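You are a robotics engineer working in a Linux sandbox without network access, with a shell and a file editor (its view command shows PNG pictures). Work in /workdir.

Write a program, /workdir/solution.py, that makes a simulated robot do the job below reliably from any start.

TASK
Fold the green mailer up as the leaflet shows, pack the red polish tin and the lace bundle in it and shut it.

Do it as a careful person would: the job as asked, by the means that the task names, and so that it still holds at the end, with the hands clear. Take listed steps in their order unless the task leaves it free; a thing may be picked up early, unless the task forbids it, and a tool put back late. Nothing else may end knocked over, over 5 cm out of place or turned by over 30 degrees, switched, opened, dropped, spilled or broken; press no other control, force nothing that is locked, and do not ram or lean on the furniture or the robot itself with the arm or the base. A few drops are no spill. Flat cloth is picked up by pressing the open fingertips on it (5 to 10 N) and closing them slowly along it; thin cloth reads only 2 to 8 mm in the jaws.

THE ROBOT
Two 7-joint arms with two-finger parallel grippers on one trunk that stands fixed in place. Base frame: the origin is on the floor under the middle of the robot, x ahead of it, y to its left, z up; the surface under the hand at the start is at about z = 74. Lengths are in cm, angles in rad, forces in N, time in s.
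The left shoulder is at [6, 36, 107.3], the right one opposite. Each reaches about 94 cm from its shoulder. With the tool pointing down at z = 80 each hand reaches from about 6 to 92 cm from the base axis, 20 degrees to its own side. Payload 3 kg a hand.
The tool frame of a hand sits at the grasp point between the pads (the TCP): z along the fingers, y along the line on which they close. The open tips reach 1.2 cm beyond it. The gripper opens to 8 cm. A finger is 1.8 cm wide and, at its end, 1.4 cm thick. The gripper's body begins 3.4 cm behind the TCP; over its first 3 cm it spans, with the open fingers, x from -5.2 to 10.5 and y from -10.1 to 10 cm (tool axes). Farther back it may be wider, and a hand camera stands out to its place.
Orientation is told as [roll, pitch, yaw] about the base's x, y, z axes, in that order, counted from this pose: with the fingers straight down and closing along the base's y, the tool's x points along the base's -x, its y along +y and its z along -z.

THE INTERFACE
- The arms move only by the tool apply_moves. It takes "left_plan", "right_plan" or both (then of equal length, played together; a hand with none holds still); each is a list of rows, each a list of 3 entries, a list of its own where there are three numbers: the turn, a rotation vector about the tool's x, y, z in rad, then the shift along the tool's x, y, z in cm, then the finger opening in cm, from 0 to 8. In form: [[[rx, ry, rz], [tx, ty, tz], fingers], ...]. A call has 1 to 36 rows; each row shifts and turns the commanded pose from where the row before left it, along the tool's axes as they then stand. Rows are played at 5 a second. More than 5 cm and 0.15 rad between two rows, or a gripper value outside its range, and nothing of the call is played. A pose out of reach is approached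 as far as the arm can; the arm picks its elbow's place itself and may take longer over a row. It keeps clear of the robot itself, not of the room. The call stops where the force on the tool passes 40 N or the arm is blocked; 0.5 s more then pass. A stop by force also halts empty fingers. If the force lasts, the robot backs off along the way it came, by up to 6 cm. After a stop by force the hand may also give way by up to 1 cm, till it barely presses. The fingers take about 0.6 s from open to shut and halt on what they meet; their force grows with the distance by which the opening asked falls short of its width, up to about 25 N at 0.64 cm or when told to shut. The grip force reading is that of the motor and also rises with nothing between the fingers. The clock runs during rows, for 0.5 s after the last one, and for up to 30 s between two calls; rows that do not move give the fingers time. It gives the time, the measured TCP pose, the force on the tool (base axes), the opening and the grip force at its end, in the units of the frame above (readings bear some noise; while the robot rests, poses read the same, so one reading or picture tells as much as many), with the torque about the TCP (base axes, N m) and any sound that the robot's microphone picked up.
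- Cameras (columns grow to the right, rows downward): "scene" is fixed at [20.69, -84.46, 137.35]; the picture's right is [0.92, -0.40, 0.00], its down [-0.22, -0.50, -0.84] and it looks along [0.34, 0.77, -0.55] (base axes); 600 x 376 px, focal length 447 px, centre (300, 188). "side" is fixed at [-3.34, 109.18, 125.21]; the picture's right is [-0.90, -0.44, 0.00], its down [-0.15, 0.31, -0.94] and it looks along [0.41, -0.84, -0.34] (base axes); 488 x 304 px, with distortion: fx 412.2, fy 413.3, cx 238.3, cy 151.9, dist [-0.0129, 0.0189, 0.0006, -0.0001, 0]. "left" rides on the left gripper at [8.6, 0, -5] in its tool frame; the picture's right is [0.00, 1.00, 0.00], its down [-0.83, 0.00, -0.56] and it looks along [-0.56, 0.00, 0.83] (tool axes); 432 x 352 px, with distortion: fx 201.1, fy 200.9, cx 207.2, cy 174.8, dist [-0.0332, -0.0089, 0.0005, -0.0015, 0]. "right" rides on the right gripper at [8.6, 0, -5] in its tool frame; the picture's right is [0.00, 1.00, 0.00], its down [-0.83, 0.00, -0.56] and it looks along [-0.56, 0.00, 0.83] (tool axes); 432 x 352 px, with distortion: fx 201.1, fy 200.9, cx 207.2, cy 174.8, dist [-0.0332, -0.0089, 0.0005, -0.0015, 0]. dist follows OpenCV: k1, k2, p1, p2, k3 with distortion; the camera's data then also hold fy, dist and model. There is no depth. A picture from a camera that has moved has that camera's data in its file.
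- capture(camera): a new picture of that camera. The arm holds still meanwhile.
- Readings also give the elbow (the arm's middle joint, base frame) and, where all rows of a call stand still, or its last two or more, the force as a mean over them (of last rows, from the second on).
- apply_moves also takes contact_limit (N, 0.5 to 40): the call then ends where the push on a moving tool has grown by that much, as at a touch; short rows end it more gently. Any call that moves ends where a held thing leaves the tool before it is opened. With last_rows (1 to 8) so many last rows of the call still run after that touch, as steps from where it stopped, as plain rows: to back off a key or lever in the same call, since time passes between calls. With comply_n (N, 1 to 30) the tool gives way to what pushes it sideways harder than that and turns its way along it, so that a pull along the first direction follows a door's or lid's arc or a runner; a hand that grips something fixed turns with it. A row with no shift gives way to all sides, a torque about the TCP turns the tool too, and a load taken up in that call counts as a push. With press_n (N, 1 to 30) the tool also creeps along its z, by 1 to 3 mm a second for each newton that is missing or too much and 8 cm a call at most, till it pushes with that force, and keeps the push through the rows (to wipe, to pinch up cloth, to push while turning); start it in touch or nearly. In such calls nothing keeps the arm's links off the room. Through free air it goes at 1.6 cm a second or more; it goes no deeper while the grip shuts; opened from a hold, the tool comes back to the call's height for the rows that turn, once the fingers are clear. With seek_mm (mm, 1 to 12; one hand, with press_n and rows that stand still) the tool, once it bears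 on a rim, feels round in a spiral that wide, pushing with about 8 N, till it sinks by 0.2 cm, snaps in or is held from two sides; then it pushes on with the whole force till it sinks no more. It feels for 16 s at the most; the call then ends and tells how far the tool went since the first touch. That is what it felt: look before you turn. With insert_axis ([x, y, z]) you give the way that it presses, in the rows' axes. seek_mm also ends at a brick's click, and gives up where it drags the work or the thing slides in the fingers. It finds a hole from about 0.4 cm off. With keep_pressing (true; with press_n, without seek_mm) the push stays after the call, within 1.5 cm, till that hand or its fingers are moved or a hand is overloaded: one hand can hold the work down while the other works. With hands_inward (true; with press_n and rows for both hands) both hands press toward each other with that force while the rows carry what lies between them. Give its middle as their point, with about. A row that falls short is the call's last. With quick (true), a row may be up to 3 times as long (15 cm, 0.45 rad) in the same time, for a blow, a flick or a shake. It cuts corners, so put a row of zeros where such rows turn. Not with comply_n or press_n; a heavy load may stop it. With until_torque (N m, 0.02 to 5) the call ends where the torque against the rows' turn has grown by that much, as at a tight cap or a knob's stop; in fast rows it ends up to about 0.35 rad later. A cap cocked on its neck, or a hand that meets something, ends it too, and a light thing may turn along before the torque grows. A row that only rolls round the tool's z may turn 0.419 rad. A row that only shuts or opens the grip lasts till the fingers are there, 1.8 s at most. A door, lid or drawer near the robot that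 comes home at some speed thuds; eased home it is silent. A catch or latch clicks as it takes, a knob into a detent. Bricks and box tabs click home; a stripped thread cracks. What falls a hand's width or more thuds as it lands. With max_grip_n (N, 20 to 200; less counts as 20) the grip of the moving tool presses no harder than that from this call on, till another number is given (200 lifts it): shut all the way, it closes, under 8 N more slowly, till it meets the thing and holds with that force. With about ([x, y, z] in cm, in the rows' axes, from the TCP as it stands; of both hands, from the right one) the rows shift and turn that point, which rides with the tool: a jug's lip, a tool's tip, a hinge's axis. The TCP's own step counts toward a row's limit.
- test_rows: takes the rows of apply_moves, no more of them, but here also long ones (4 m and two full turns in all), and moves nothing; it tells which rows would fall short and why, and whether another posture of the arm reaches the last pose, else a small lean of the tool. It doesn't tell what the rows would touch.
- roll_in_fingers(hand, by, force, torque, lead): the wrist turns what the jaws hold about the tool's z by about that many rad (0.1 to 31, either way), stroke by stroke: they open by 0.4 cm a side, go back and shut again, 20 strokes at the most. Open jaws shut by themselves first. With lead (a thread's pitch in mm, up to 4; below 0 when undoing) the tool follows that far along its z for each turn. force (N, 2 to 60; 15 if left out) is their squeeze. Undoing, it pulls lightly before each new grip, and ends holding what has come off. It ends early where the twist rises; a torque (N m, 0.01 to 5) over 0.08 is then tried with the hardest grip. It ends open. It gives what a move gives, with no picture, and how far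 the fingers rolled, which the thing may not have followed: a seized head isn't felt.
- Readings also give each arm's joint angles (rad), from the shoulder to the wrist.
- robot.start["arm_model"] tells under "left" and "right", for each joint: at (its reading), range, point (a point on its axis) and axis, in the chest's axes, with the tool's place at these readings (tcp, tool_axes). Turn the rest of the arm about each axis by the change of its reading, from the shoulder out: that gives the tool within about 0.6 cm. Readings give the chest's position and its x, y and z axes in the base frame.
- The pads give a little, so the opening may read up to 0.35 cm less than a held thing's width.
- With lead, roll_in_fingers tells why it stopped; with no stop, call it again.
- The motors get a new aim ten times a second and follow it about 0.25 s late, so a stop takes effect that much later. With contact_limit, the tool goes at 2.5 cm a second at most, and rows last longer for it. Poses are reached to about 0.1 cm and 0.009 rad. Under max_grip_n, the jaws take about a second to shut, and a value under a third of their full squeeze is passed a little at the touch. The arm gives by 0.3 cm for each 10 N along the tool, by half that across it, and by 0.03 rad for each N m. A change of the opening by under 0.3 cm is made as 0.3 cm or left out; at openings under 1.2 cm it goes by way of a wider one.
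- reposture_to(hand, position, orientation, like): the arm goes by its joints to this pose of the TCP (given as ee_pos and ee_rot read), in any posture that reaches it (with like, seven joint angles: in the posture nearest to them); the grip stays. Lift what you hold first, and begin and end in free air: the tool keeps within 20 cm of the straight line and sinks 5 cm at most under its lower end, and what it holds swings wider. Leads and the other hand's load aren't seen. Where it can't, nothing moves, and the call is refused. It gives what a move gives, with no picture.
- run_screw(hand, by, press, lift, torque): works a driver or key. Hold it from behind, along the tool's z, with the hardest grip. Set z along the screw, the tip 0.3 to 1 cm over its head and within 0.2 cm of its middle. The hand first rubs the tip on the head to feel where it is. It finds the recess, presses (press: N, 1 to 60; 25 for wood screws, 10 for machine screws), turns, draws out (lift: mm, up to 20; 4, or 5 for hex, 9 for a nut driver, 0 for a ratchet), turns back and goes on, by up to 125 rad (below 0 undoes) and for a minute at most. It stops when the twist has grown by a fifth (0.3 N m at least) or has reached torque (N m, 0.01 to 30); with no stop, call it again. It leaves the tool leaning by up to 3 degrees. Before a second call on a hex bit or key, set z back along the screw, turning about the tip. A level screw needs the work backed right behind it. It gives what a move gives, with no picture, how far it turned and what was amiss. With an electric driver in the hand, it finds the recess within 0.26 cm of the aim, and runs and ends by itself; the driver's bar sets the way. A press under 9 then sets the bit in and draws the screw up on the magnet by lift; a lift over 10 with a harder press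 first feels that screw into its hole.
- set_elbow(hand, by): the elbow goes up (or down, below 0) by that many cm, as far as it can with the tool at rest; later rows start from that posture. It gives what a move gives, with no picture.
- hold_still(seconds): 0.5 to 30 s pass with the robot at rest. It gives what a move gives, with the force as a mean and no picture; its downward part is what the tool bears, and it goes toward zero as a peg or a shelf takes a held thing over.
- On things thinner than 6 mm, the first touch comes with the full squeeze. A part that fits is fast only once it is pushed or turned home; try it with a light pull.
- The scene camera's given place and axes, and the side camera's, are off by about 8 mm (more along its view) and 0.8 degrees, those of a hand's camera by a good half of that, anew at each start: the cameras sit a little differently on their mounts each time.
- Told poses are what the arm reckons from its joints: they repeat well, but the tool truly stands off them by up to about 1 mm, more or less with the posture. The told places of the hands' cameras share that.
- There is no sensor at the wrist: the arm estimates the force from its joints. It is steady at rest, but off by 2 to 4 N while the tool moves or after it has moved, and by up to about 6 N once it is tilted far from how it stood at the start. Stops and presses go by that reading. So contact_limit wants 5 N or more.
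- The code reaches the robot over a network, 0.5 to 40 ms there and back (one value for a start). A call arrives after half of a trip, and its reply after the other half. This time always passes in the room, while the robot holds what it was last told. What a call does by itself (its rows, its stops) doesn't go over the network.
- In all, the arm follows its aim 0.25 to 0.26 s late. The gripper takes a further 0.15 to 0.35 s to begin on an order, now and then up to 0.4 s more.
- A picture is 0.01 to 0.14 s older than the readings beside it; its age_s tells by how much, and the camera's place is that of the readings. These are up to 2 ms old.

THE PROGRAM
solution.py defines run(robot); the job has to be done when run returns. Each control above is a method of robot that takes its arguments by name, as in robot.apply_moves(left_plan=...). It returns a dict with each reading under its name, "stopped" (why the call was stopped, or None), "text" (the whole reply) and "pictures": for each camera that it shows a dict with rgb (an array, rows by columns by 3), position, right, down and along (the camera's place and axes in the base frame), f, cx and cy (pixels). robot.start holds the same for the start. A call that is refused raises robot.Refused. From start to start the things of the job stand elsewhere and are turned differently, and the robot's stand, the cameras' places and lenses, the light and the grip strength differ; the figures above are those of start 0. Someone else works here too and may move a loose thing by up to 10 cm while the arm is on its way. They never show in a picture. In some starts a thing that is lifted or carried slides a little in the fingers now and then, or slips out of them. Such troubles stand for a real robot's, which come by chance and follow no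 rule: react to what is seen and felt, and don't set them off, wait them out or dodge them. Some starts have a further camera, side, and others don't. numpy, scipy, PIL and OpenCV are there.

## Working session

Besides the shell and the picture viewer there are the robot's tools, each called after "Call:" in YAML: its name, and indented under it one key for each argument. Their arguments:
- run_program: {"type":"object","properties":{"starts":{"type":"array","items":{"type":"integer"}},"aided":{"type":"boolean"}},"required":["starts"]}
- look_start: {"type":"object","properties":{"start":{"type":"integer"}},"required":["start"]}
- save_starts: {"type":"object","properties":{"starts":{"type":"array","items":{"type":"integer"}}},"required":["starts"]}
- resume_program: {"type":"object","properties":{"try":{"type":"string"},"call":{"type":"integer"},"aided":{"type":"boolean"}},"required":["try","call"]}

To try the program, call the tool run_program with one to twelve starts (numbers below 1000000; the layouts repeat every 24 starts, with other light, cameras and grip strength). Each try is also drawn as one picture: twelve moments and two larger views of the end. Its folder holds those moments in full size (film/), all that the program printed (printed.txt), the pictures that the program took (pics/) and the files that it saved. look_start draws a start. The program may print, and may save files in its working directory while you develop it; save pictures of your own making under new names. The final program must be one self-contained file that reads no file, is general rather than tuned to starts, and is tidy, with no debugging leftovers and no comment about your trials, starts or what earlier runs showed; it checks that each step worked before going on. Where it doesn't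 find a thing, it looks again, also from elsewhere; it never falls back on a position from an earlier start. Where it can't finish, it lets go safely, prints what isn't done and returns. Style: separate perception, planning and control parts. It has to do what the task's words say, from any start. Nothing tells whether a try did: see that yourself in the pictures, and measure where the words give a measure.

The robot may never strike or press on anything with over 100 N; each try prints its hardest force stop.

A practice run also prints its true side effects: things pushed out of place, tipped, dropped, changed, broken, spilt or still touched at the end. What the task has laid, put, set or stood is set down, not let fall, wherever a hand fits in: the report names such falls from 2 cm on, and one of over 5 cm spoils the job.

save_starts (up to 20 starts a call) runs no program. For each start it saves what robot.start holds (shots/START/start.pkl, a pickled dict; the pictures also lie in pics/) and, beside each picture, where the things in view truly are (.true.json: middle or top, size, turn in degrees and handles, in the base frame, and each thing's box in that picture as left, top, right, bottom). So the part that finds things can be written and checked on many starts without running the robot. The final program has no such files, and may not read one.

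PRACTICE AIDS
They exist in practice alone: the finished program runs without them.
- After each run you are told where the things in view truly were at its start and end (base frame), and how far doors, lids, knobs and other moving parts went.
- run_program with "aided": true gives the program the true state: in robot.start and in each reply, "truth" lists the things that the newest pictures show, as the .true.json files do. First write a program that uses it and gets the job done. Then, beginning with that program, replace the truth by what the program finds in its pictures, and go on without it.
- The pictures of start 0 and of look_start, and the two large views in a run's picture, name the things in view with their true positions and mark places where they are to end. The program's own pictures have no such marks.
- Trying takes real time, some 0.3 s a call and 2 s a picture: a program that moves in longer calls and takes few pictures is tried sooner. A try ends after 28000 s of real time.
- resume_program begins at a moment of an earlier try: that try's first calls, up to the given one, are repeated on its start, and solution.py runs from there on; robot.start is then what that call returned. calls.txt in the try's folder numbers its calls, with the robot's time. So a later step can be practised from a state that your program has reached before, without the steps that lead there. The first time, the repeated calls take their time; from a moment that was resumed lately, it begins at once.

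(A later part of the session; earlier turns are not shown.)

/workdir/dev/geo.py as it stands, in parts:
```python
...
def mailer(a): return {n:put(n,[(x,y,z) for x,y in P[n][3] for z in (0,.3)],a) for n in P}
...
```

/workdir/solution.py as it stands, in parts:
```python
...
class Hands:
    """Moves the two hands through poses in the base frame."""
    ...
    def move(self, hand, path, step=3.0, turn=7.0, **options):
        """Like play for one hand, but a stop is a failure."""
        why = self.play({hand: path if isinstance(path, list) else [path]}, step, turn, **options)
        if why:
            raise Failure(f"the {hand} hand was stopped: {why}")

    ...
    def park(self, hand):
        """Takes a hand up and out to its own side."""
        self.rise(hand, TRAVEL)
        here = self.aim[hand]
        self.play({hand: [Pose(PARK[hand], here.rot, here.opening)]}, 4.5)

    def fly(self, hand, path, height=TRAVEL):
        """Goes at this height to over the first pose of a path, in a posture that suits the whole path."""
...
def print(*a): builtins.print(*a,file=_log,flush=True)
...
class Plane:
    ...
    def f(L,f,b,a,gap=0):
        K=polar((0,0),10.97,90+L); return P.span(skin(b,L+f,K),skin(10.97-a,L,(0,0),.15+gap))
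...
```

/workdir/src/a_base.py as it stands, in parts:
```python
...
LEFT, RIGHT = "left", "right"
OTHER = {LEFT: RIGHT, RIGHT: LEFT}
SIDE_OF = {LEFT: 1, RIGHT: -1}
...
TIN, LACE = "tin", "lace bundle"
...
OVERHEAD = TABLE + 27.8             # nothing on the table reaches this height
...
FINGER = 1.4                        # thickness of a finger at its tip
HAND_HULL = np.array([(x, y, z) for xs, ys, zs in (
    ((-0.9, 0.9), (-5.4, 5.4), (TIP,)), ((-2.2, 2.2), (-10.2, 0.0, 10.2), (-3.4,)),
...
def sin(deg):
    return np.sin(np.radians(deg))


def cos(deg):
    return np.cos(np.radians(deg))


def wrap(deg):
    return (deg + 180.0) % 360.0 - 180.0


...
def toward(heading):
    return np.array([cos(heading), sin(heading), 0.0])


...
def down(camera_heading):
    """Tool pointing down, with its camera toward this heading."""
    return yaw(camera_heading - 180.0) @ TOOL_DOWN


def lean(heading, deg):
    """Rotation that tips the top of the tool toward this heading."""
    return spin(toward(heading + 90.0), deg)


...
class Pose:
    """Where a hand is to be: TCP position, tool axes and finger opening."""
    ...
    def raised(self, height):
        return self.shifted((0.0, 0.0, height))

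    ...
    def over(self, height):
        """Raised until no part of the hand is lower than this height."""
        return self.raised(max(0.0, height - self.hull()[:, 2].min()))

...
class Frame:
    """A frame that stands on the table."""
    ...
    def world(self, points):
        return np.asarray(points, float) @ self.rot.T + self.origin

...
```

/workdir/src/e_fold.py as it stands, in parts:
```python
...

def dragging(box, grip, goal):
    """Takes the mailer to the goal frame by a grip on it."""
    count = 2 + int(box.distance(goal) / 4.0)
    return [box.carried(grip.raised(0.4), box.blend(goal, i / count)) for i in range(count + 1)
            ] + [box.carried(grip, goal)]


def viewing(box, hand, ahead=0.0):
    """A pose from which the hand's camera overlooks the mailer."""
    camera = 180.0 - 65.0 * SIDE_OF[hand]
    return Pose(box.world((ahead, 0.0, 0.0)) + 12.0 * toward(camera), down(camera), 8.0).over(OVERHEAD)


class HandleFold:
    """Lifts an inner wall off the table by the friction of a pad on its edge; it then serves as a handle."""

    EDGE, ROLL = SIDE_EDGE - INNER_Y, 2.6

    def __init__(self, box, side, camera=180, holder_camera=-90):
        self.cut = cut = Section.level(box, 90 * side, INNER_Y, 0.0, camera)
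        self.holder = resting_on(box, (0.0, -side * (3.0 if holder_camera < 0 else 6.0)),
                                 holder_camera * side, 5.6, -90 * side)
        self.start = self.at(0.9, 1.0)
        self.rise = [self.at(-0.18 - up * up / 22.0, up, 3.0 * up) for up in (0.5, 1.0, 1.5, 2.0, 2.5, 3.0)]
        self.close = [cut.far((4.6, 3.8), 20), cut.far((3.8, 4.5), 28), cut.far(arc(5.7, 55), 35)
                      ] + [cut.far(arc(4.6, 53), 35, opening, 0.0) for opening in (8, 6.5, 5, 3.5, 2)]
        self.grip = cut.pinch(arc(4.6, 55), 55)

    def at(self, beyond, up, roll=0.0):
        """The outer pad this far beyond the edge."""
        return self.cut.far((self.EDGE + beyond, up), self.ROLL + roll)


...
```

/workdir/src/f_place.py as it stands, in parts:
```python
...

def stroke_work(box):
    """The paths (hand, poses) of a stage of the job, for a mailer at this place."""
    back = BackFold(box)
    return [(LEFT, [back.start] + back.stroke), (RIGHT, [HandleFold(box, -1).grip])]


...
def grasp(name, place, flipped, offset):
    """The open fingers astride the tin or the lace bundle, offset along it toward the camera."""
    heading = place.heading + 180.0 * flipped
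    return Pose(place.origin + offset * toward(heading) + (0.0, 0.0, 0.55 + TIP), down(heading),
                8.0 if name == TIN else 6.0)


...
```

```bash
cd /workdir; python3 - <<'E'
s=open('src/e_fold.py').read()
i=s.index('def dragging'); j=s.index('def viewing'); k=s.index('class HandleFold')
s=s[:i]+s[k:]
open('src/e_fold.py','w').write(s)
s=open('src/f_place.py').read()
s=s.replace('''def stroke_work(box):''','''def aimed(target, camera, tilt, distance):
    """A hand pose whose camera sees a point over the fingers; tilt makes it look more steeply down."""
    rot = lean(camera, -tilt) @ down(camera)
    return Pose(target - rot @ (CAMERA + distance * np.array([-sin(24), 0.0, cos(24)])), rot, 8.0)


def viewing(box, hand, ahead=0.0):
    """The pose from which a hand's camera usually overlooks the mailer."""
    camera = 180.0 - 65.0 * SIDE_OF[hand]
    return Pose(box.world((ahead, 0.0, 0.0)) + 12.0 * toward(camera), down(camera), 8.0).over(OVERHEAD)


def calibration_views(box, hand):
    """Views of the flat blank from several sides and distances."""
    return [aimed(box.world((5.0, 0.0, 0.0)), 180.0 - turn * SIDE_OF[hand], tilt, distance)
            for turn, tilt, distance in ((-10, 22, 42), (25, 15, 23), (115, 15, 38), (80, 10, 23))
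            ] + [viewing(box, hand, 6.0)]


def stroke_work(box):''')
open('src/f_place.py','w').write(s)
s=open('src/a_base.py').read()
s=s.replace('HAND_HULL =','CAMERA = np.array([8.6, 0.0, -5.0])  # place of a hand\'s camera in tool axes\nHAND_HULL =')
open('src/a_base.py','w').write(s)
E
cat > dev/mk.sh <<'E'
#!/bin/bash
# solution.py = src parts + dev files named as args + test read from stdin
cd /workdir; F=""; for f in "$@"; do F="$F dev/$f.py"; done; cat src/*.py $F - > solution.py; python3 -m py_compile solution.py
E
dev/mk.sh <<'E'
def run(robot):
    H=Hands(robot); T={}
    def cap(c,tag):
        r=robot.capture(camera=c)
        for t in r.get('truth') or []: T[t['name']]=t
        print(tag,c,H.state['time_s'])
    for t in robot.start['truth']: T[t['name']]=t
    for h in OTHER: H.park(h)
    print('truth in move',len(H.state.get('truth') or []), list(H.state['pictures']))
    cap('scene','park')
    for h,s in SIDE_OF.items():
        H.fly(h,[aimed(np.array([48,22*s,74.]),180,28,50)]); cap(h,'over')
    m=T['green mailer']; box=Frame(*m['centre'][:2],m['yaw']+90)
    for h in OTHER:
        H.park(OTHER[h])
        for v in calibration_views(box,h):
            try: H.fly(h,[v]); H.move(h,v); cap(h,'cal')
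            except Failure as e: print(e)
    for n,h in (('red polish tin',LEFT),('lace bundle',RIGHT)):
        H.park(OTHER[h]); t=T[n]; y=180 if h==LEFT else 205+wrap(2*(t['yaw']-205))/2
        g=grasp(TIN if h==LEFT else LACE,Frame(*t['centre'][:2],y),0,3*(h==RIGHT))
        try:
            H.fly(h,[g])
            for z in (12,3): H.move(h,g.raised(z)); cap(h,'thing'); print(T[n]['centre'],T[n]['yaw'])
            if T[n]['centre']==t['centre']: H.move(h,g,.5,contact_limit=10); cap(h,'thing'); print(T[n]['centre'],T[n]['yaw'])
        except Failure as e: print(e)
        H.park(h)
    import json; json.dump(T,open('truth.json','w'))
E
```

```text
(no output)
```

Call:
run_program:
  starts: [0,4,7,9,11,16]
  aided: true

```text
start 0: the program ran to its end; ended at 80 s after 68 calls; force stops 0; side effects: none; picture: runs/078_start0/film.png
truly, at the start (base frame, cm): green mailer middle [45.2, 10.8, 74.1], turned -72.0 degrees; red polish tin middle [51.6, 37.5, 75.0], turned 73.0 degrees; green mailer inside top [45.5, 11.0, 74.3], turned -72.0 degrees; lace bundle middle [63.2, -5.1, 74.8], turned -134.0 degrees; green mailer right lid wing middle [65.2, 5.9, 74.1], turned to 0.0 degrees (shut 90.0, open 0.0); green mailer right back ear middle [57.2, 2.2, 74.1], turned to 0.0 degrees (shut 90.0, open 0.0); green mailer right inner wall middle [51.4, -8.1, 74.1], turned to 0.0 degrees (shut 90.0, open 0.0); green mailer right wall top middle [50.3, -4.8, 74.1], turned to 0.0 degrees (shut 90.0, open 0.0); green mailer right outer wall middle [49.3, -1.5, 74.1], turned to -0.0 degrees (shut 90.0, open 0.0); green mailer lid middle [61.7, 16.3, 74.1], turned to -0.0 degrees (shut 90.0, open 0.0); green mailer back wall middle [53.5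, 13.6, 74.1], turned to -0.0 degrees (shut 90.0, open 0.0); green mailer left inner wall middle [38.9, 29.7, 74.1], turned to 0.0 degrees (shut 90.0, open 0.0); green mailer tuck flap middle [69.6, 18.9, 74.1], turned to -0.0 degrees (shut 90.0, open 0.0); green mailer left wall top middle [40.0, 26.5, 74.1], turned to 0.0 degrees (shut 90.0, open 0.0); green mailer right front ear middle [40.7, -3.3, 74.1], turned to -0.0 degrees (shut 90.0, open 0.0); green mailer left back ear middle [49.6, 24.9, 74.1], turned to 0.0 degrees (shut 90.0, open 0.0)
truly, at the end (base frame, cm): green mailer middle [45.2, 10.8, 74.1], turned -72.0 degrees; red polish tin middle [51.6, 37.5, 75.0], turned 73.0 degrees; green mailer inside top [45.5, 11.0, 74.3], turned -72.0 degrees; lace bundle middle [63.2, -5.1, 74.8], turned -134.0 degrees; green mailer left inner wall middle [38.9, 29.7, 74.1], turned to 0.0 degrees (shut 90.0, open 0.0); green mailer left wall top middle [40.0, 26.5, 74.1], turned to 0.0 degrees (shut 90.0, open 0.0); green mailer left back ear middle [49.6, 24.9, 74.1], turned to 0.0 degrees (shut 90.0, open 0.0); green mailer left outer wall middle [41.1, 23.2, 74.1], turned to -0.0 degrees (shut 90.0, open 0.0); green mailer left lid wing middle [58.3, 26.8, 74.1], turned to 0.0 degrees (shut 90.0, open 0.0); leaflet middle [74.2, -37.9, 87.3], turned -93.0 degrees; green mailer left front ear middle [33.2, 19.5, 74.1], turned to -0.0 degrees (shut 90.0, open 0.0); green mailer right inner wall middle [51.4, -8.1, 74.1], turned to 0.0 degrees (shut 90.0, open 0.0)
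truly, parts that move: green mailer right lid wing turns from 90 (shut) to 0 (open) degrees: 0 at the start, 0 to 0 on the way, 0 at the end; green mailer right back ear turns from 90 (shut) to 0 (open) degrees: 0 at the start, 0 to 0 on the way, 0 at the end; green mailer right inner wall turns from 90 (shut) to 0 (open) degrees: 0 at the start, 0 to 0 on the way, 0 at the end; green mailer right wall top turns from 90 (shut) to 0 (open) degrees: 0 at the start, 0 to 0 on the way, 0 at the end; green mailer right outer wall turns from 90 (shut) to 0 (open) degrees: -0 at the start, -0 to -0 on the way, -0 at the end; green mailer lid turns from 90 (shut) to 0 (open) degrees: -0 at the start, -0 to -0 on the way, -0 at the end; green mailer back wall turns from 90 (shut) to 0 (open) degrees: -0 at the start, -0 to -0 on the way, -0 at the end; green mailer left inner wall turns from 90 (shut) to 0 (open) degrees: 0 at the start, 0 to 0 on the way, 0 at the end
truth in move 12 []
park scene 3.9
over left 5.7
over right 7.1
cal left 10.4
cal left 13.7
cal left 19.2
cal left 22.4
cal left 25.5
cal right 35.5
cal right 39.5
cal right 45.9
cal right 49.1
cal right 52.3
thing left 62.8
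[51.6, 37.5, 75.0] 73.0
thing left 63.9
[51.6, 37.5, 75.0] 73.0
thing left 65.6
[51.6, 37.5, 75.0] 73.0
thing right 73.1
[63.2, -5.1, 74.8] -134.0
thing right 74.2
[63.2, -5.1, 74.8] -134.0
thing right 76.0
[63.2, -5.1, 74.8] -134.0

start 4: the program ran to its end; ended at 72 s after 59 calls; force stops 0; side effects: none; picture: runs/078_start4/film.png
truly, at the start (base frame, cm): green mailer middle [58.8, 7.1, 74.1], turned -69.0 degrees; red polish tin middle [69.5, 38.4, 75.0], turned 158.0 degrees; green mailer inside top [59.1, 7.3, 74.3], turned -69.0 degrees; lace bundle middle [57.2, -29.5, 74.8], turned -106.0 degrees; green mailer right inner wall middle [65.7, -11.5, 74.1], turned to 0.0 degrees (shut 90.0, open 0.0); green mailer right wall top middle [64.5, -8.3, 74.1], turned to 0.0 degrees (shut 90.0, open 0.0); green mailer right front ear middle [54.9, -7.1, 74.1], turned to -0.0 degrees (shut 90.0, open 0.0); green mailer right outer wall middle [63.3, -5.0, 74.1], turned to -0.0 degrees (shut 90.0, open 0.0); green mailer right back ear middle [71.1, -1.1, 74.1], turned to 0.0 degrees (shut 90.0, open 0.0); leaflet middle [93.4, -29.8, 87.3], turned -100.0 degrees; green mailer front wall middle [50.5, 4.1, 74.1], turned to 0.0 degrees (shut 90.0, open 0.0); green mailer right lid wing middle [79.0, 2.9, 74.1], turned to 0.0 degrees (shut 90.0, open 0.0); green mailer back wall middle [67.0, 10.2, 74.1], turned to -0.0 degrees (shut 90.0, open 0.0)
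truly, at the end (base frame, cm): green mailer middle [58.8, 7.1, 74.1], turned -69.0 degrees; red polish tin middle [73.9, 31.2, 75.0], turned 158.0 degrees; green mailer inside top [59.1, 7.3, 74.3], turned -69.0 degrees; lace bundle middle [57.2, -29.5, 74.8], turned -106.0 degrees; green mailer left inner wall middle [51.8, 25.8, 74.1], turned to 0.0 degrees (shut 90.0, open 0.0); green mailer left wall top middle [53.0, 22.6, 74.1], turned to 0.0 degrees (shut 90.0, open 0.0); green mailer left outer wall middle [54.2, 19.3, 74.1], turned to -0.0 degrees (shut 90.0, open 0.0); green mailer left back ear middle [62.7, 21.4, 74.1], turned to 0.0 degrees (shut 90.0, open 0.0); green mailer left front ear middle [46.4, 15.3, 74.1], turned to -0.0 degrees (shut 90.0, open 0.0)
truly, parts that move: green mailer right inner wall turns from 90 (shut) to 0 (open) degrees: 0 at the start, 0 to 0 on the way, 0 at the end; green mailer right wall top turns from 90 (shut) to 0 (open) degrees: 0 at the start, 0 to 0 on the way, 0 at the end; green mailer right front ear turns from 90 (shut) to 0 (open) degrees: -0 at the start, -0 to -0 on the way, -0 at the end; green mailer right outer wall turns from 90 (shut) to 0 (open) degrees: -0 at the start, -0 to -0 on the way, -0 at the end; green mailer right back ear turns from 90 (shut) to 0 (open) degrees: 0 at the start, 0 to 0 on the way, 0 at the end; green mailer front wall turns from 90 (shut) to 0 (open) degrees: 0 at the start, 0 to 0 on the way, 0 at the end; green mailer right lid wing turns from 90 (shut) to 0 (open) degrees: 0 at the start, 0 to 0 on the way, 0 at the end; green mailer back wall turns from 90 (shut) to 0 (open) degrees: -0 at the start, -0 to -0 on the way, -0 at the end
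truth in move 9 []
park scene 5.1
over left 7.0
over right 8.3
cal left 12.8
cal left 16.0
cal left 21.5
cal left 24.9
cal left 28.2
the right hand cannot reach its work
the right hand cannot reach its work
cal right 39.5
cal right 42.8
cal right 47.4
thing left 55.1
[69.5, 38.4, 75.0] 158.0
thing left 56.4
[72.5, 33.5, 75.0] 157.0
thing right 66.3
[57.2, -29.5, 74.8] -106.0
thing right 67.4
[57.2, -29.5, 74.8] -106.0
thing right 69.2
[57.2, -29.5, 74.8] -106.0

start 7: the program ran to its end; ended at 78 s after 59 calls; force stops 0; side effects: none; picture: runs/078_start7/film.png
truly, at the start (base frame, cm): green mailer middle [51.4, -6.1, 74.1], turned -106.0 degrees; red polish tin middle [32.7, 30.9, 75.0], turned -167.0 degrees; green mailer inside top [51.8, -6.3, 74.3], turned -106.0 degrees; lace bundle middle [31.3, -23.5, 74.8], turned -19.0 degrees; leaflet middle [72.3, -48.1, 87.3], turned -106.0 degrees; green mailer left inner wall middle [57.0, 13.0, 74.1], turned to 0.0 degrees (shut 90.0, open 0.0); green mailer right lid wing middle [65.1, -21.6, 74.1], turned to 0.0 degrees (shut 90.0, open 0.0); green mailer left wall top middle [56.0, 9.7, 74.1], turned to 0.0 degrees (shut 90.0, open 0.0); green mailer right back ear middle [56.4, -20.1, 74.1], turned to 0.0 degrees (shut 90.0, open 0.0); green mailer left outer wall middle [55.0, 6.3, 74.1], turned to -0.0 degrees (shut 90.0, open 0.0); green mailer left front ear middle [46.4, 7.8, 74.1], turned to -0.0 degrees (shut 90.0, open 0.0); green mailer right inner wall middle [45.9, -25.3, 74.1], turned to 0.0 degrees (shut 90.0, open 0.0); green mailer right wall top middle [46.8, -22.0, 74.1], turned to 0.0 degrees (shut 90.0, open 0.0); green mailer right outer wall middle [47.8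, -18.6, 74.1], turned to -0.0 degrees (shut 90.0, open 0.0); green mailer left back ear middle [63.1, 3.0, 74.1], turned to 0.0 degrees (shut 90.0, open 0.0); green mailer lid middle [68.2, -11.0, 74.1], turned to -0.0 degrees (shut 90.0, open 0.0)
truly, at the end (base frame, cm): green mailer middle [51.4, -6.1, 74.1], turned -106.0 degrees; red polish tin middle [32.7, 30.9, 75.0], turned -167.0 degrees; green mailer inside top [51.8, -6.3, 74.3], turned -106.0 degrees; lace bundle middle [31.3, -23.5, 74.8], turned -19.0 degrees; green mailer right inner wall middle [45.9, -25.3, 74.1], turned to 0.0 degrees (shut 90.0, open 0.0); green mailer right wall top middle [46.8, -22.0, 74.1], turned to 0.0 degrees (shut 90.0, open 0.0); green mailer right outer wall middle [47.8, -18.6, 74.1], turned to -0.0 degrees (shut 90.0, open 0.0); green mailer right back ear middle [56.4, -20.1, 74.1], turned to 0.0 degrees (shut 90.0, open 0.0); green mailer right front ear middle [39.7, -15.2, 74.1], turned to -0.0 degrees (shut 90.0, open 0.0); leaflet middle [72.3, -48.1, 87.3], turned -106.0 degrees; green mailer right lid wing middle [65.1, -21.6, 74.1], turned to 0.0 degrees (shut 90.0, open 0.0)
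truly, parts that move: green mailer left inner wall turns from 90 (shut) to 0 (open) degrees: 0 at the start, 0 to 0 on the way, 0 at the end; green mailer right lid wing turns from 90 (shut) to 0 (open) degrees: 0 at the start, 0 to 0 on the way, 0 at the end; green mailer left wall top turns from 90 (shut) to 0 (open) degrees: 0 at the start, 0 to 0 on the way, 0 at the end; green mailer right back ear turns from 90 (shut) to 0 (open) degrees: 0 at the start, 0 to 0 on the way, 0 at the end; green mailer left outer wall turns from 90 (shut) to 0 (open) degrees: -0 at the start, -0 to -0 on the way, -0 at the end; green mailer left front ear turns from 90 (shut) to 0 (open) degrees: -0 at the start, -0 to -0 on the way, -0 at the end; green mailer right inner wall turns from 90 (shut) to 0 (open) degrees: 0 at the start, 0 to 0 on the way, 0 at the end; green mailer right wall top turns from 90 (shut) to 0 (open) degrees: 0 at the start, 0 to 0 on the way, 0 at the end
truth in move 11 []
park scene 5.3
over left 7.1
over right 8.4
cal left 19.6
cal left 22.8
cal left 28.4
cal left 31.6
cal left 36.4
cal right 41.6
cal right 44.9
cal right 50.4
cal right 53.6
cal right 56.9
the left hand was stopped: left hand out of reach, approached as far as the arm can
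the right hand was stopped: right hand out of reach, approached as far as the arm can

start 9: the program ran to its end; ended at 96 s after 67 calls; force stops 0; side effects: none; picture: runs/078_start9/film.png
truly, at the start (base frame, cm): green mailer middle [56.8, -2.3, 74.1], turned -161.0 degrees; red polish tin middle [35.7, 28.0, 75.0], turned 171.0 degrees; green mailer inside top [56.9, -2.6, 74.3], turned -161.0 degrees; lace bundle middle [46.5, -35.4, 74.8], turned -51.0 degrees; green mailer right lid wing middle [52.1, -22.4, 74.1], turned to 0.0 degrees (shut 90.0, open 0.0); green mailer right back ear middle [48.3, -14.4, 74.1], turned to 0.0 degrees (shut 90.0, open 0.0); green mailer lid middle [62.5, -18.8, 74.1], turned to -0.0 degrees (shut 90.0, open 0.0); green mailer tuck flap middle [65.2, -26.6, 74.1], turned to -0.0 degrees (shut 90.0, open 0.0); green mailer back wall middle [59.7, -10.6, 74.1], turned to -0.0 degrees (shut 90.0, open 0.0); green mailer right outer wall middle [44.5, -6.5, 74.1], turned to -0.0 degrees (shut 90.0, open 0.0); green mailer right wall top middle [41.2, -7.7, 74.1], turned to 0.0 degrees (shut 90.0, open 0.0); green mailer right inner wall middle [38.0, -8.8, 74.1], turned to 0.0 degrees (shut 90.0, open 0.0); green mailer left front ear middle [65.3, 9.9, 74.1], turned to -0.0 degrees (shut 90.0, open 0.0); green mailer left lid wing middle [72.9, -15.2, 74.1], turned to 0.0 degrees (shut 90.0, open 0.0); green mailer front wall middle [53.9, 6.0, 74.1], turned to 0.0 degrees (shut 90.0, open 0.0); green mailer left back ear middle [71.0, -6.5, 74.1], turned to 0.0 degrees (shut 90.0, open 0.0)
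truly, at the end (base frame, cm): green mailer middle [56.8, -2.3, 74.1], turned -161.0 degrees; red polish tin middle [35.7, 28.0, 75.0], turned 171.0 degrees; green mailer inside top [56.9, -2.6, 74.3], turned -161.0 degrees; lace bundle middle [46.5, -35.4, 74.8], turned -51.0 degrees; green mailer right lid wing middle [52.1, -22.4, 74.1], turned to 0.0 degrees (shut 90.0, open 0.0); green mailer right back ear middle [48.3, -14.4, 74.1], turned to 0.0 degrees (shut 90.0, open 0.0); green mailer tuck flap middle [65.2, -26.6, 74.1], turned to -0.0 degrees (shut 90.0, open 0.0); green mailer lid middle [62.5, -18.8, 74.1], turned to -0.0 degrees (shut 90.0, open 0.0); green mailer right inner wall middle [38.0, -8.8, 74.1], turned to 0.0 degrees (shut 90.0, open 0.0); green mailer right wall top middle [41.2, -7.7, 74.1], turned to 0.0 degrees (shut 90.0, open 0.0); green mailer right outer wall middle [44.5, -6.5, 74.1], turned to -0.0 degrees (shut 90.0, open 0.0)
truly, parts that move: green mailer right lid wing turns from 90 (shut) to 0 (open) degrees: 0 at the start, 0 to 0 on the way, 0 at the end; green mailer right back ear turns from 90 (shut) to 0 (open) degrees: 0 at the start, 0 to 0 on the way, 0 at the end; green mailer lid turns from 90 (shut) to 0 (open) degrees: -0 at the start, -0 to -0 on the way, -0 at the end; green mailer tuck flap turns from 90 (shut) to 0 (open) degrees: -0 at the start, -0 to -0 on the way, -0 at the end; green mailer back wall turns from 90 (shut) to 0 (open) degrees: -0 at the start, -0 to -0 on the way, -0 at the end; green mailer right outer wall turns from 90 (shut) to 0 (open) degrees: -0 at the start, -0 to -0 on the way, -0 at the end; green mailer right wall top turns from 90 (shut) to 0 (open) degrees: 0 at the start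, 0 to 0 on the way, 0 at the end; green mailer right inner wall turns from 90 (shut) to 0 (open) degrees: 0 at the start, 0 to 0 on the way, 0 at the end
truth in move 11 []
park scene 3.4
over left 6.0
over right 7.3
cal left 13.3
cal left 26.3
cal left 32.8
cal left 36.1
cal left 40.9
cal right 46.9
cal right 50.3
cal right 56.7
cal right 60.0
cal right 63.5
thing left 70.0
[35.7, 28.0, 75.0] 171.0
thing left 72.1
[35.7, 28.0, 75.0] 171.0
thing left 73.8
[35.7, 28.0, 75.0] 171.0
thing right 90.3
[46.5, -35.4, 74.8] -51.0
thing right 91.6
[46.5, -35.4, 74.8] -51.0
thing right 93.4
[46.5, -35.4, 74.8] -51.0

start 11: the program ran to its end; ended at 86 s after 66 calls; force stops 0; side effects: none; picture: runs/078_start11/film.png
truly, at the start (base frame, cm): green mailer middle [62.7, 10.0, 74.1], turned 175.0 degrees; red polish tin middle [46.9, 38.6, 75.0], turned -107.0 degrees; green mailer inside top [62.7, 9.6, 74.3], turned 175.0 degrees; lace bundle middle [63.5, -34.2, 74.8], turned 172.0 degrees; green mailer tuck flap middle [60.5, -15.7, 74.1], turned to -0.0 degrees (shut 90.0, open 0.0); green mailer lid middle [61.2, -7.4, 74.1], turned to -0.0 degrees (shut 90.0, open 0.0); green mailer left lid wing middle [72.2, -8.4, 74.1], turned to 0.0 degrees (shut 90.0, open 0.0); leaflet middle [86.5, -22.2, 87.3], turned -96.0 degrees; green mailer right front ear middle [51.5, 19.6, 74.1], turned to -0.0 degrees (shut 90.0, open 0.0); green mailer right lid wing middle [50.2, -6.5, 74.1], turned to 0.0 degrees (shut 90.0, open 0.0); green mailer back wall middle [61.9, 1.2, 74.1], turned to -0.0 degrees (shut 90.0, open 0.0); green mailer left back ear middle [73.9, 0.3, 74.1], turned to 0.0 degrees (shut 90.0, open 0.0); green mailer front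 wall middle [63.5, 18.7, 74.1], turned to 0.0 degrees (shut 90.0, open 0.0); green mailer right back ear middle [50.0, 2.4, 74.1], turned to 0.0 degrees (shut 90.0, open 0.0); green mailer right wall top middle [46.3, 11.4, 74.1], turned to 0.0 degrees (shut 90.0, open 0.0); green mailer right outer wall middle [49.8, 11.1, 74.1], turned to -0.0 degrees (shut 90.0, open 0.0)
truly, at the end (base frame, cm): green mailer middle [62.7, 10.0, 74.1], turned 175.0 degrees; red polish tin middle [46.9, 38.6, 75.0], turned -107.0 degrees; green mailer inside top [62.7, 9.6, 74.3], turned 175.0 degrees; lace bundle middle [63.5, -34.2, 74.8], turned 172.0 degrees; green mailer right front ear middle [51.5, 19.6, 74.1], turned to -0.0 degrees (shut 90.0, open 0.0); green mailer tuck flap middle [60.5, -15.7, 74.1], turned to -0.0 degrees (shut 90.0, open 0.0); green mailer right lid wing middle [50.2, -6.5, 74.1], turned to 0.0 degrees (shut 90.0, open 0.0)
truly, parts that move: green mailer tuck flap turns from 90 (shut) to 0 (open) degrees: -0 at the start, -0 to -0 on the way, -0 at the end; green mailer lid turns from 90 (shut) to 0 (open) degrees: -0 at the start, -0 to -0 on the way, -0 at the end; green mailer left lid wing turns from 90 (shut) to 0 (open) degrees: 0 at the start, 0 to 0 on the way, 0 at the end; green mailer right front ear turns from 90 (shut) to 0 (open) degrees: -0 at the start, -0 to -0 on the way, -0 at the end; green mailer right lid wing turns from 90 (shut) to 0 (open) degrees: 0 at the start, 0 to 0 on the way, 0 at the end; green mailer back wall turns from 90 (shut) to 0 (open) degrees: -0 at the start, -0 to -0 on the way, -0 at the end; green mailer left back ear turns from 90 (shut) to 0 (open) degrees: 0 at the start, 0 to 0 on the way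, 0 at the end; green mailer front wall turns from 90 (shut) to 0 (open) degrees: 0 at the start, 0 to 0 on the way, 0 at the end
truth in move 7 []
park scene 4.4
over left 6.2
over right 7.7
cal left 11.6
cal left 15.0
cal left 20.6
cal left 24.0
cal left 27.3
the right hand cannot reach its work
cal right 34.2
cal right 47.8
cal right 51.2
cal right 56.0
thing left 68.2
[46.9, 38.6, 75.0] -107.0
thing left 69.4
[46.9, 38.6, 75.0] -107.0
thing left 71.2
[46.9, 38.6, 75.0] -107.0
thing right 79.6
[63.5, -34.2, 74.8] 172.0
thing right 80.9
[63.5, -34.2, 74.8] 172.0
thing right 82.7
[63.5, -34.2, 74.8] 172.0

start 16: the program ran to its end; ended at 70 s after 55 calls; force stops 0; side effects: none; picture: runs/078_start16/film.png
truly, at the start (base frame, cm): green mailer middle [44.8, 4.0, 74.1], turned -105.0 degrees; red polish tin middle [38.6, 31.1, 75.0], turned -117.0 degrees; green mailer inside top [45.2, 3.9, 74.3], turned -105.0 degrees; lace bundle middle [30.0, -27.7, 74.8], turned -136.0 degrees; green mailer left inner wall middle [49.9, 23.3, 74.1], turned to 0.0 degrees (shut 90.0, open 0.0); green mailer left wall top middle [49.0, 19.9, 74.1], turned to 0.0 degrees (shut 90.0, open 0.0); green mailer left back ear middle [56.3, 13.4, 74.1], turned to 0.0 degrees (shut 90.0, open 0.0); green mailer left outer wall middle [48.1, 16.6, 74.1], turned to -0.0 degrees (shut 90.0, open 0.0); leaflet middle [65.7, -38.3, 87.3], turned -72.0 degrees; green mailer left lid wing middle [64.5, 10.2, 74.1], turned to 0.0 degrees (shut 90.0, open 0.0); green mailer left front ear middle [39.5, 17.8, 74.1], turned to -0.0 degrees (shut 90.0, open 0.0); green mailer back wall middle [53.3, 1.7, 74.1], turned to -0.0 degrees (shut 90.0, open 0.0);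 green mailer right lid wing middle [58.8, -11.1, 74.1], turned to 0.0 degrees (shut 90.0, open 0.0); green mailer lid middle [61.7, -0.5, 74.1], turned to -0.0 degrees (shut 90.0, open 0.0); green mailer right back ear middle [50.1, -9.8, 74.1], turned to 0.0 degrees (shut 90.0, open 0.0); green mailer front wall middle [36.3, 6.3, 74.1], turned to 0.0 degrees (shut 90.0, open 0.0)
truly, at the end (base frame, cm): green mailer middle [44.8, 4.0, 74.1], turned -105.0 degrees; red polish tin middle [38.6, 31.1, 75.0], turned -117.0 degrees; green mailer inside top [45.2, 3.9, 74.3], turned -105.0 degrees; lace bundle middle [30.0, -27.7, 74.8], turned -136.0 degrees; leaflet middle [65.7, -38.3, 87.3], turned -72.0 degrees; green mailer left inner wall middle [49.9, 23.3, 74.1], turned to 0.0 degrees (shut 90.0, open 0.0); green mailer right inner wall middle [39.7, -15.2, 74.1], turned to 0.0 degrees (shut 90.0, open 0.0); green mailer left wall top middle [49.0, 19.9, 74.1], turned to 0.0 degrees (shut 90.0, open 0.0); green mailer right wall top middle [40.5, -11.9, 74.1], turned to 0.0 degrees (shut 90.0, open 0.0); green mailer right back ear middle [50.1, -9.8, 74.1], turned to 0.0 degrees (shut 90.0, open 0.0); green mailer right outer wall middle [41.4, -8.5, 74.1], turned to -0.0 degrees (shut 90.0, open 0.0); green mailer left front ear middle [39.5, 17.8, 74.1], turned to -0.0 degrees (shut 90.0, open 0.0); green mailer left outer wall middle [48.1, 16.6, 74.1], turned to -0.0 degrees (shut 90.0, open 0.0); green mailer right lid wing middle [58.8, -11.1, 74.1], turned to 0.0 degrees (shut 90.0, open 0.0)
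truly, parts that move: green mailer left inner wall turns from 90 (shut) to 0 (open) degrees: 0 at the start, 0 to 0 on the way, 0 at the end; green mailer left wall top turns from 90 (shut) to 0 (open) degrees: 0 at the start, 0 to 0 on the way, 0 at the end; green mailer left back ear turns from 90 (shut) to 0 (open) degrees: 0 at the start, 0 to 0 on the way, 0 at the end; green mailer left outer wall turns from 90 (shut) to 0 (open) degrees: -0 at the start, -0 to -0 on the way, -0 at the end; green mailer left lid wing turns from 90 (shut) to 0 (open) degrees: 0 at the start, 0 to 0 on the way, 0 at the end; green mailer left front ear turns from 90 (shut) to 0 (open) degrees: -0 at the start, -0 to -0 on the way, -0 at the end; green mailer back wall turns from 90 (shut) to 0 (open) degrees: -0 at the start, -0 to -0 on the way, -0 at the end; green mailer right lid wing turns from 90 (shut) to 0 (open) degrees: 0 at the start, 0 to 0 on the way, 0 at the end
truth in move 14 []
park scene 3.7
over left 6.2
over right 8.3
cal left 13.7
cal left 16.9
cal left 22.5
cal left 25.7
cal left 30.3
cal right 37.7
cal right 40.9
cal right 46.4
cal right 49.7
cal right 52.8
thing left 64.9
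[38.6, 31.1, 75.0] -117.0
the left hand was stopped: left hand out of reach, approached as far as the arm can
the right hand cannot reach its work
```

```bash
cd /workdir; ls; ls src dev; wc -l src/*
```

```text
__pycache__
dev
old
pics
runs
shots
solution.py
src
start0
tmp
dev:
dbg.py
geo.py
kin.py
l.sh
last.sh
lay.py
lib0.py
mk.sh
mont.py
off.py
sd.py
steps.py
steps2.py
top.py
vis.py

src:
a_base.py
b_model.py
c_site.py
d_arm.py
e_fold.py
f_place.py
g_hands.py
h_job.py
  183 src/a_base.py
   56 src/b_model.py
   20 src/c_site.py
   72 src/d_arm.py
  248 src/e_fold.py
  184 src/f_place.py
  127 src/g_hands.py
  507 src/h_job.py
 1397 total
```

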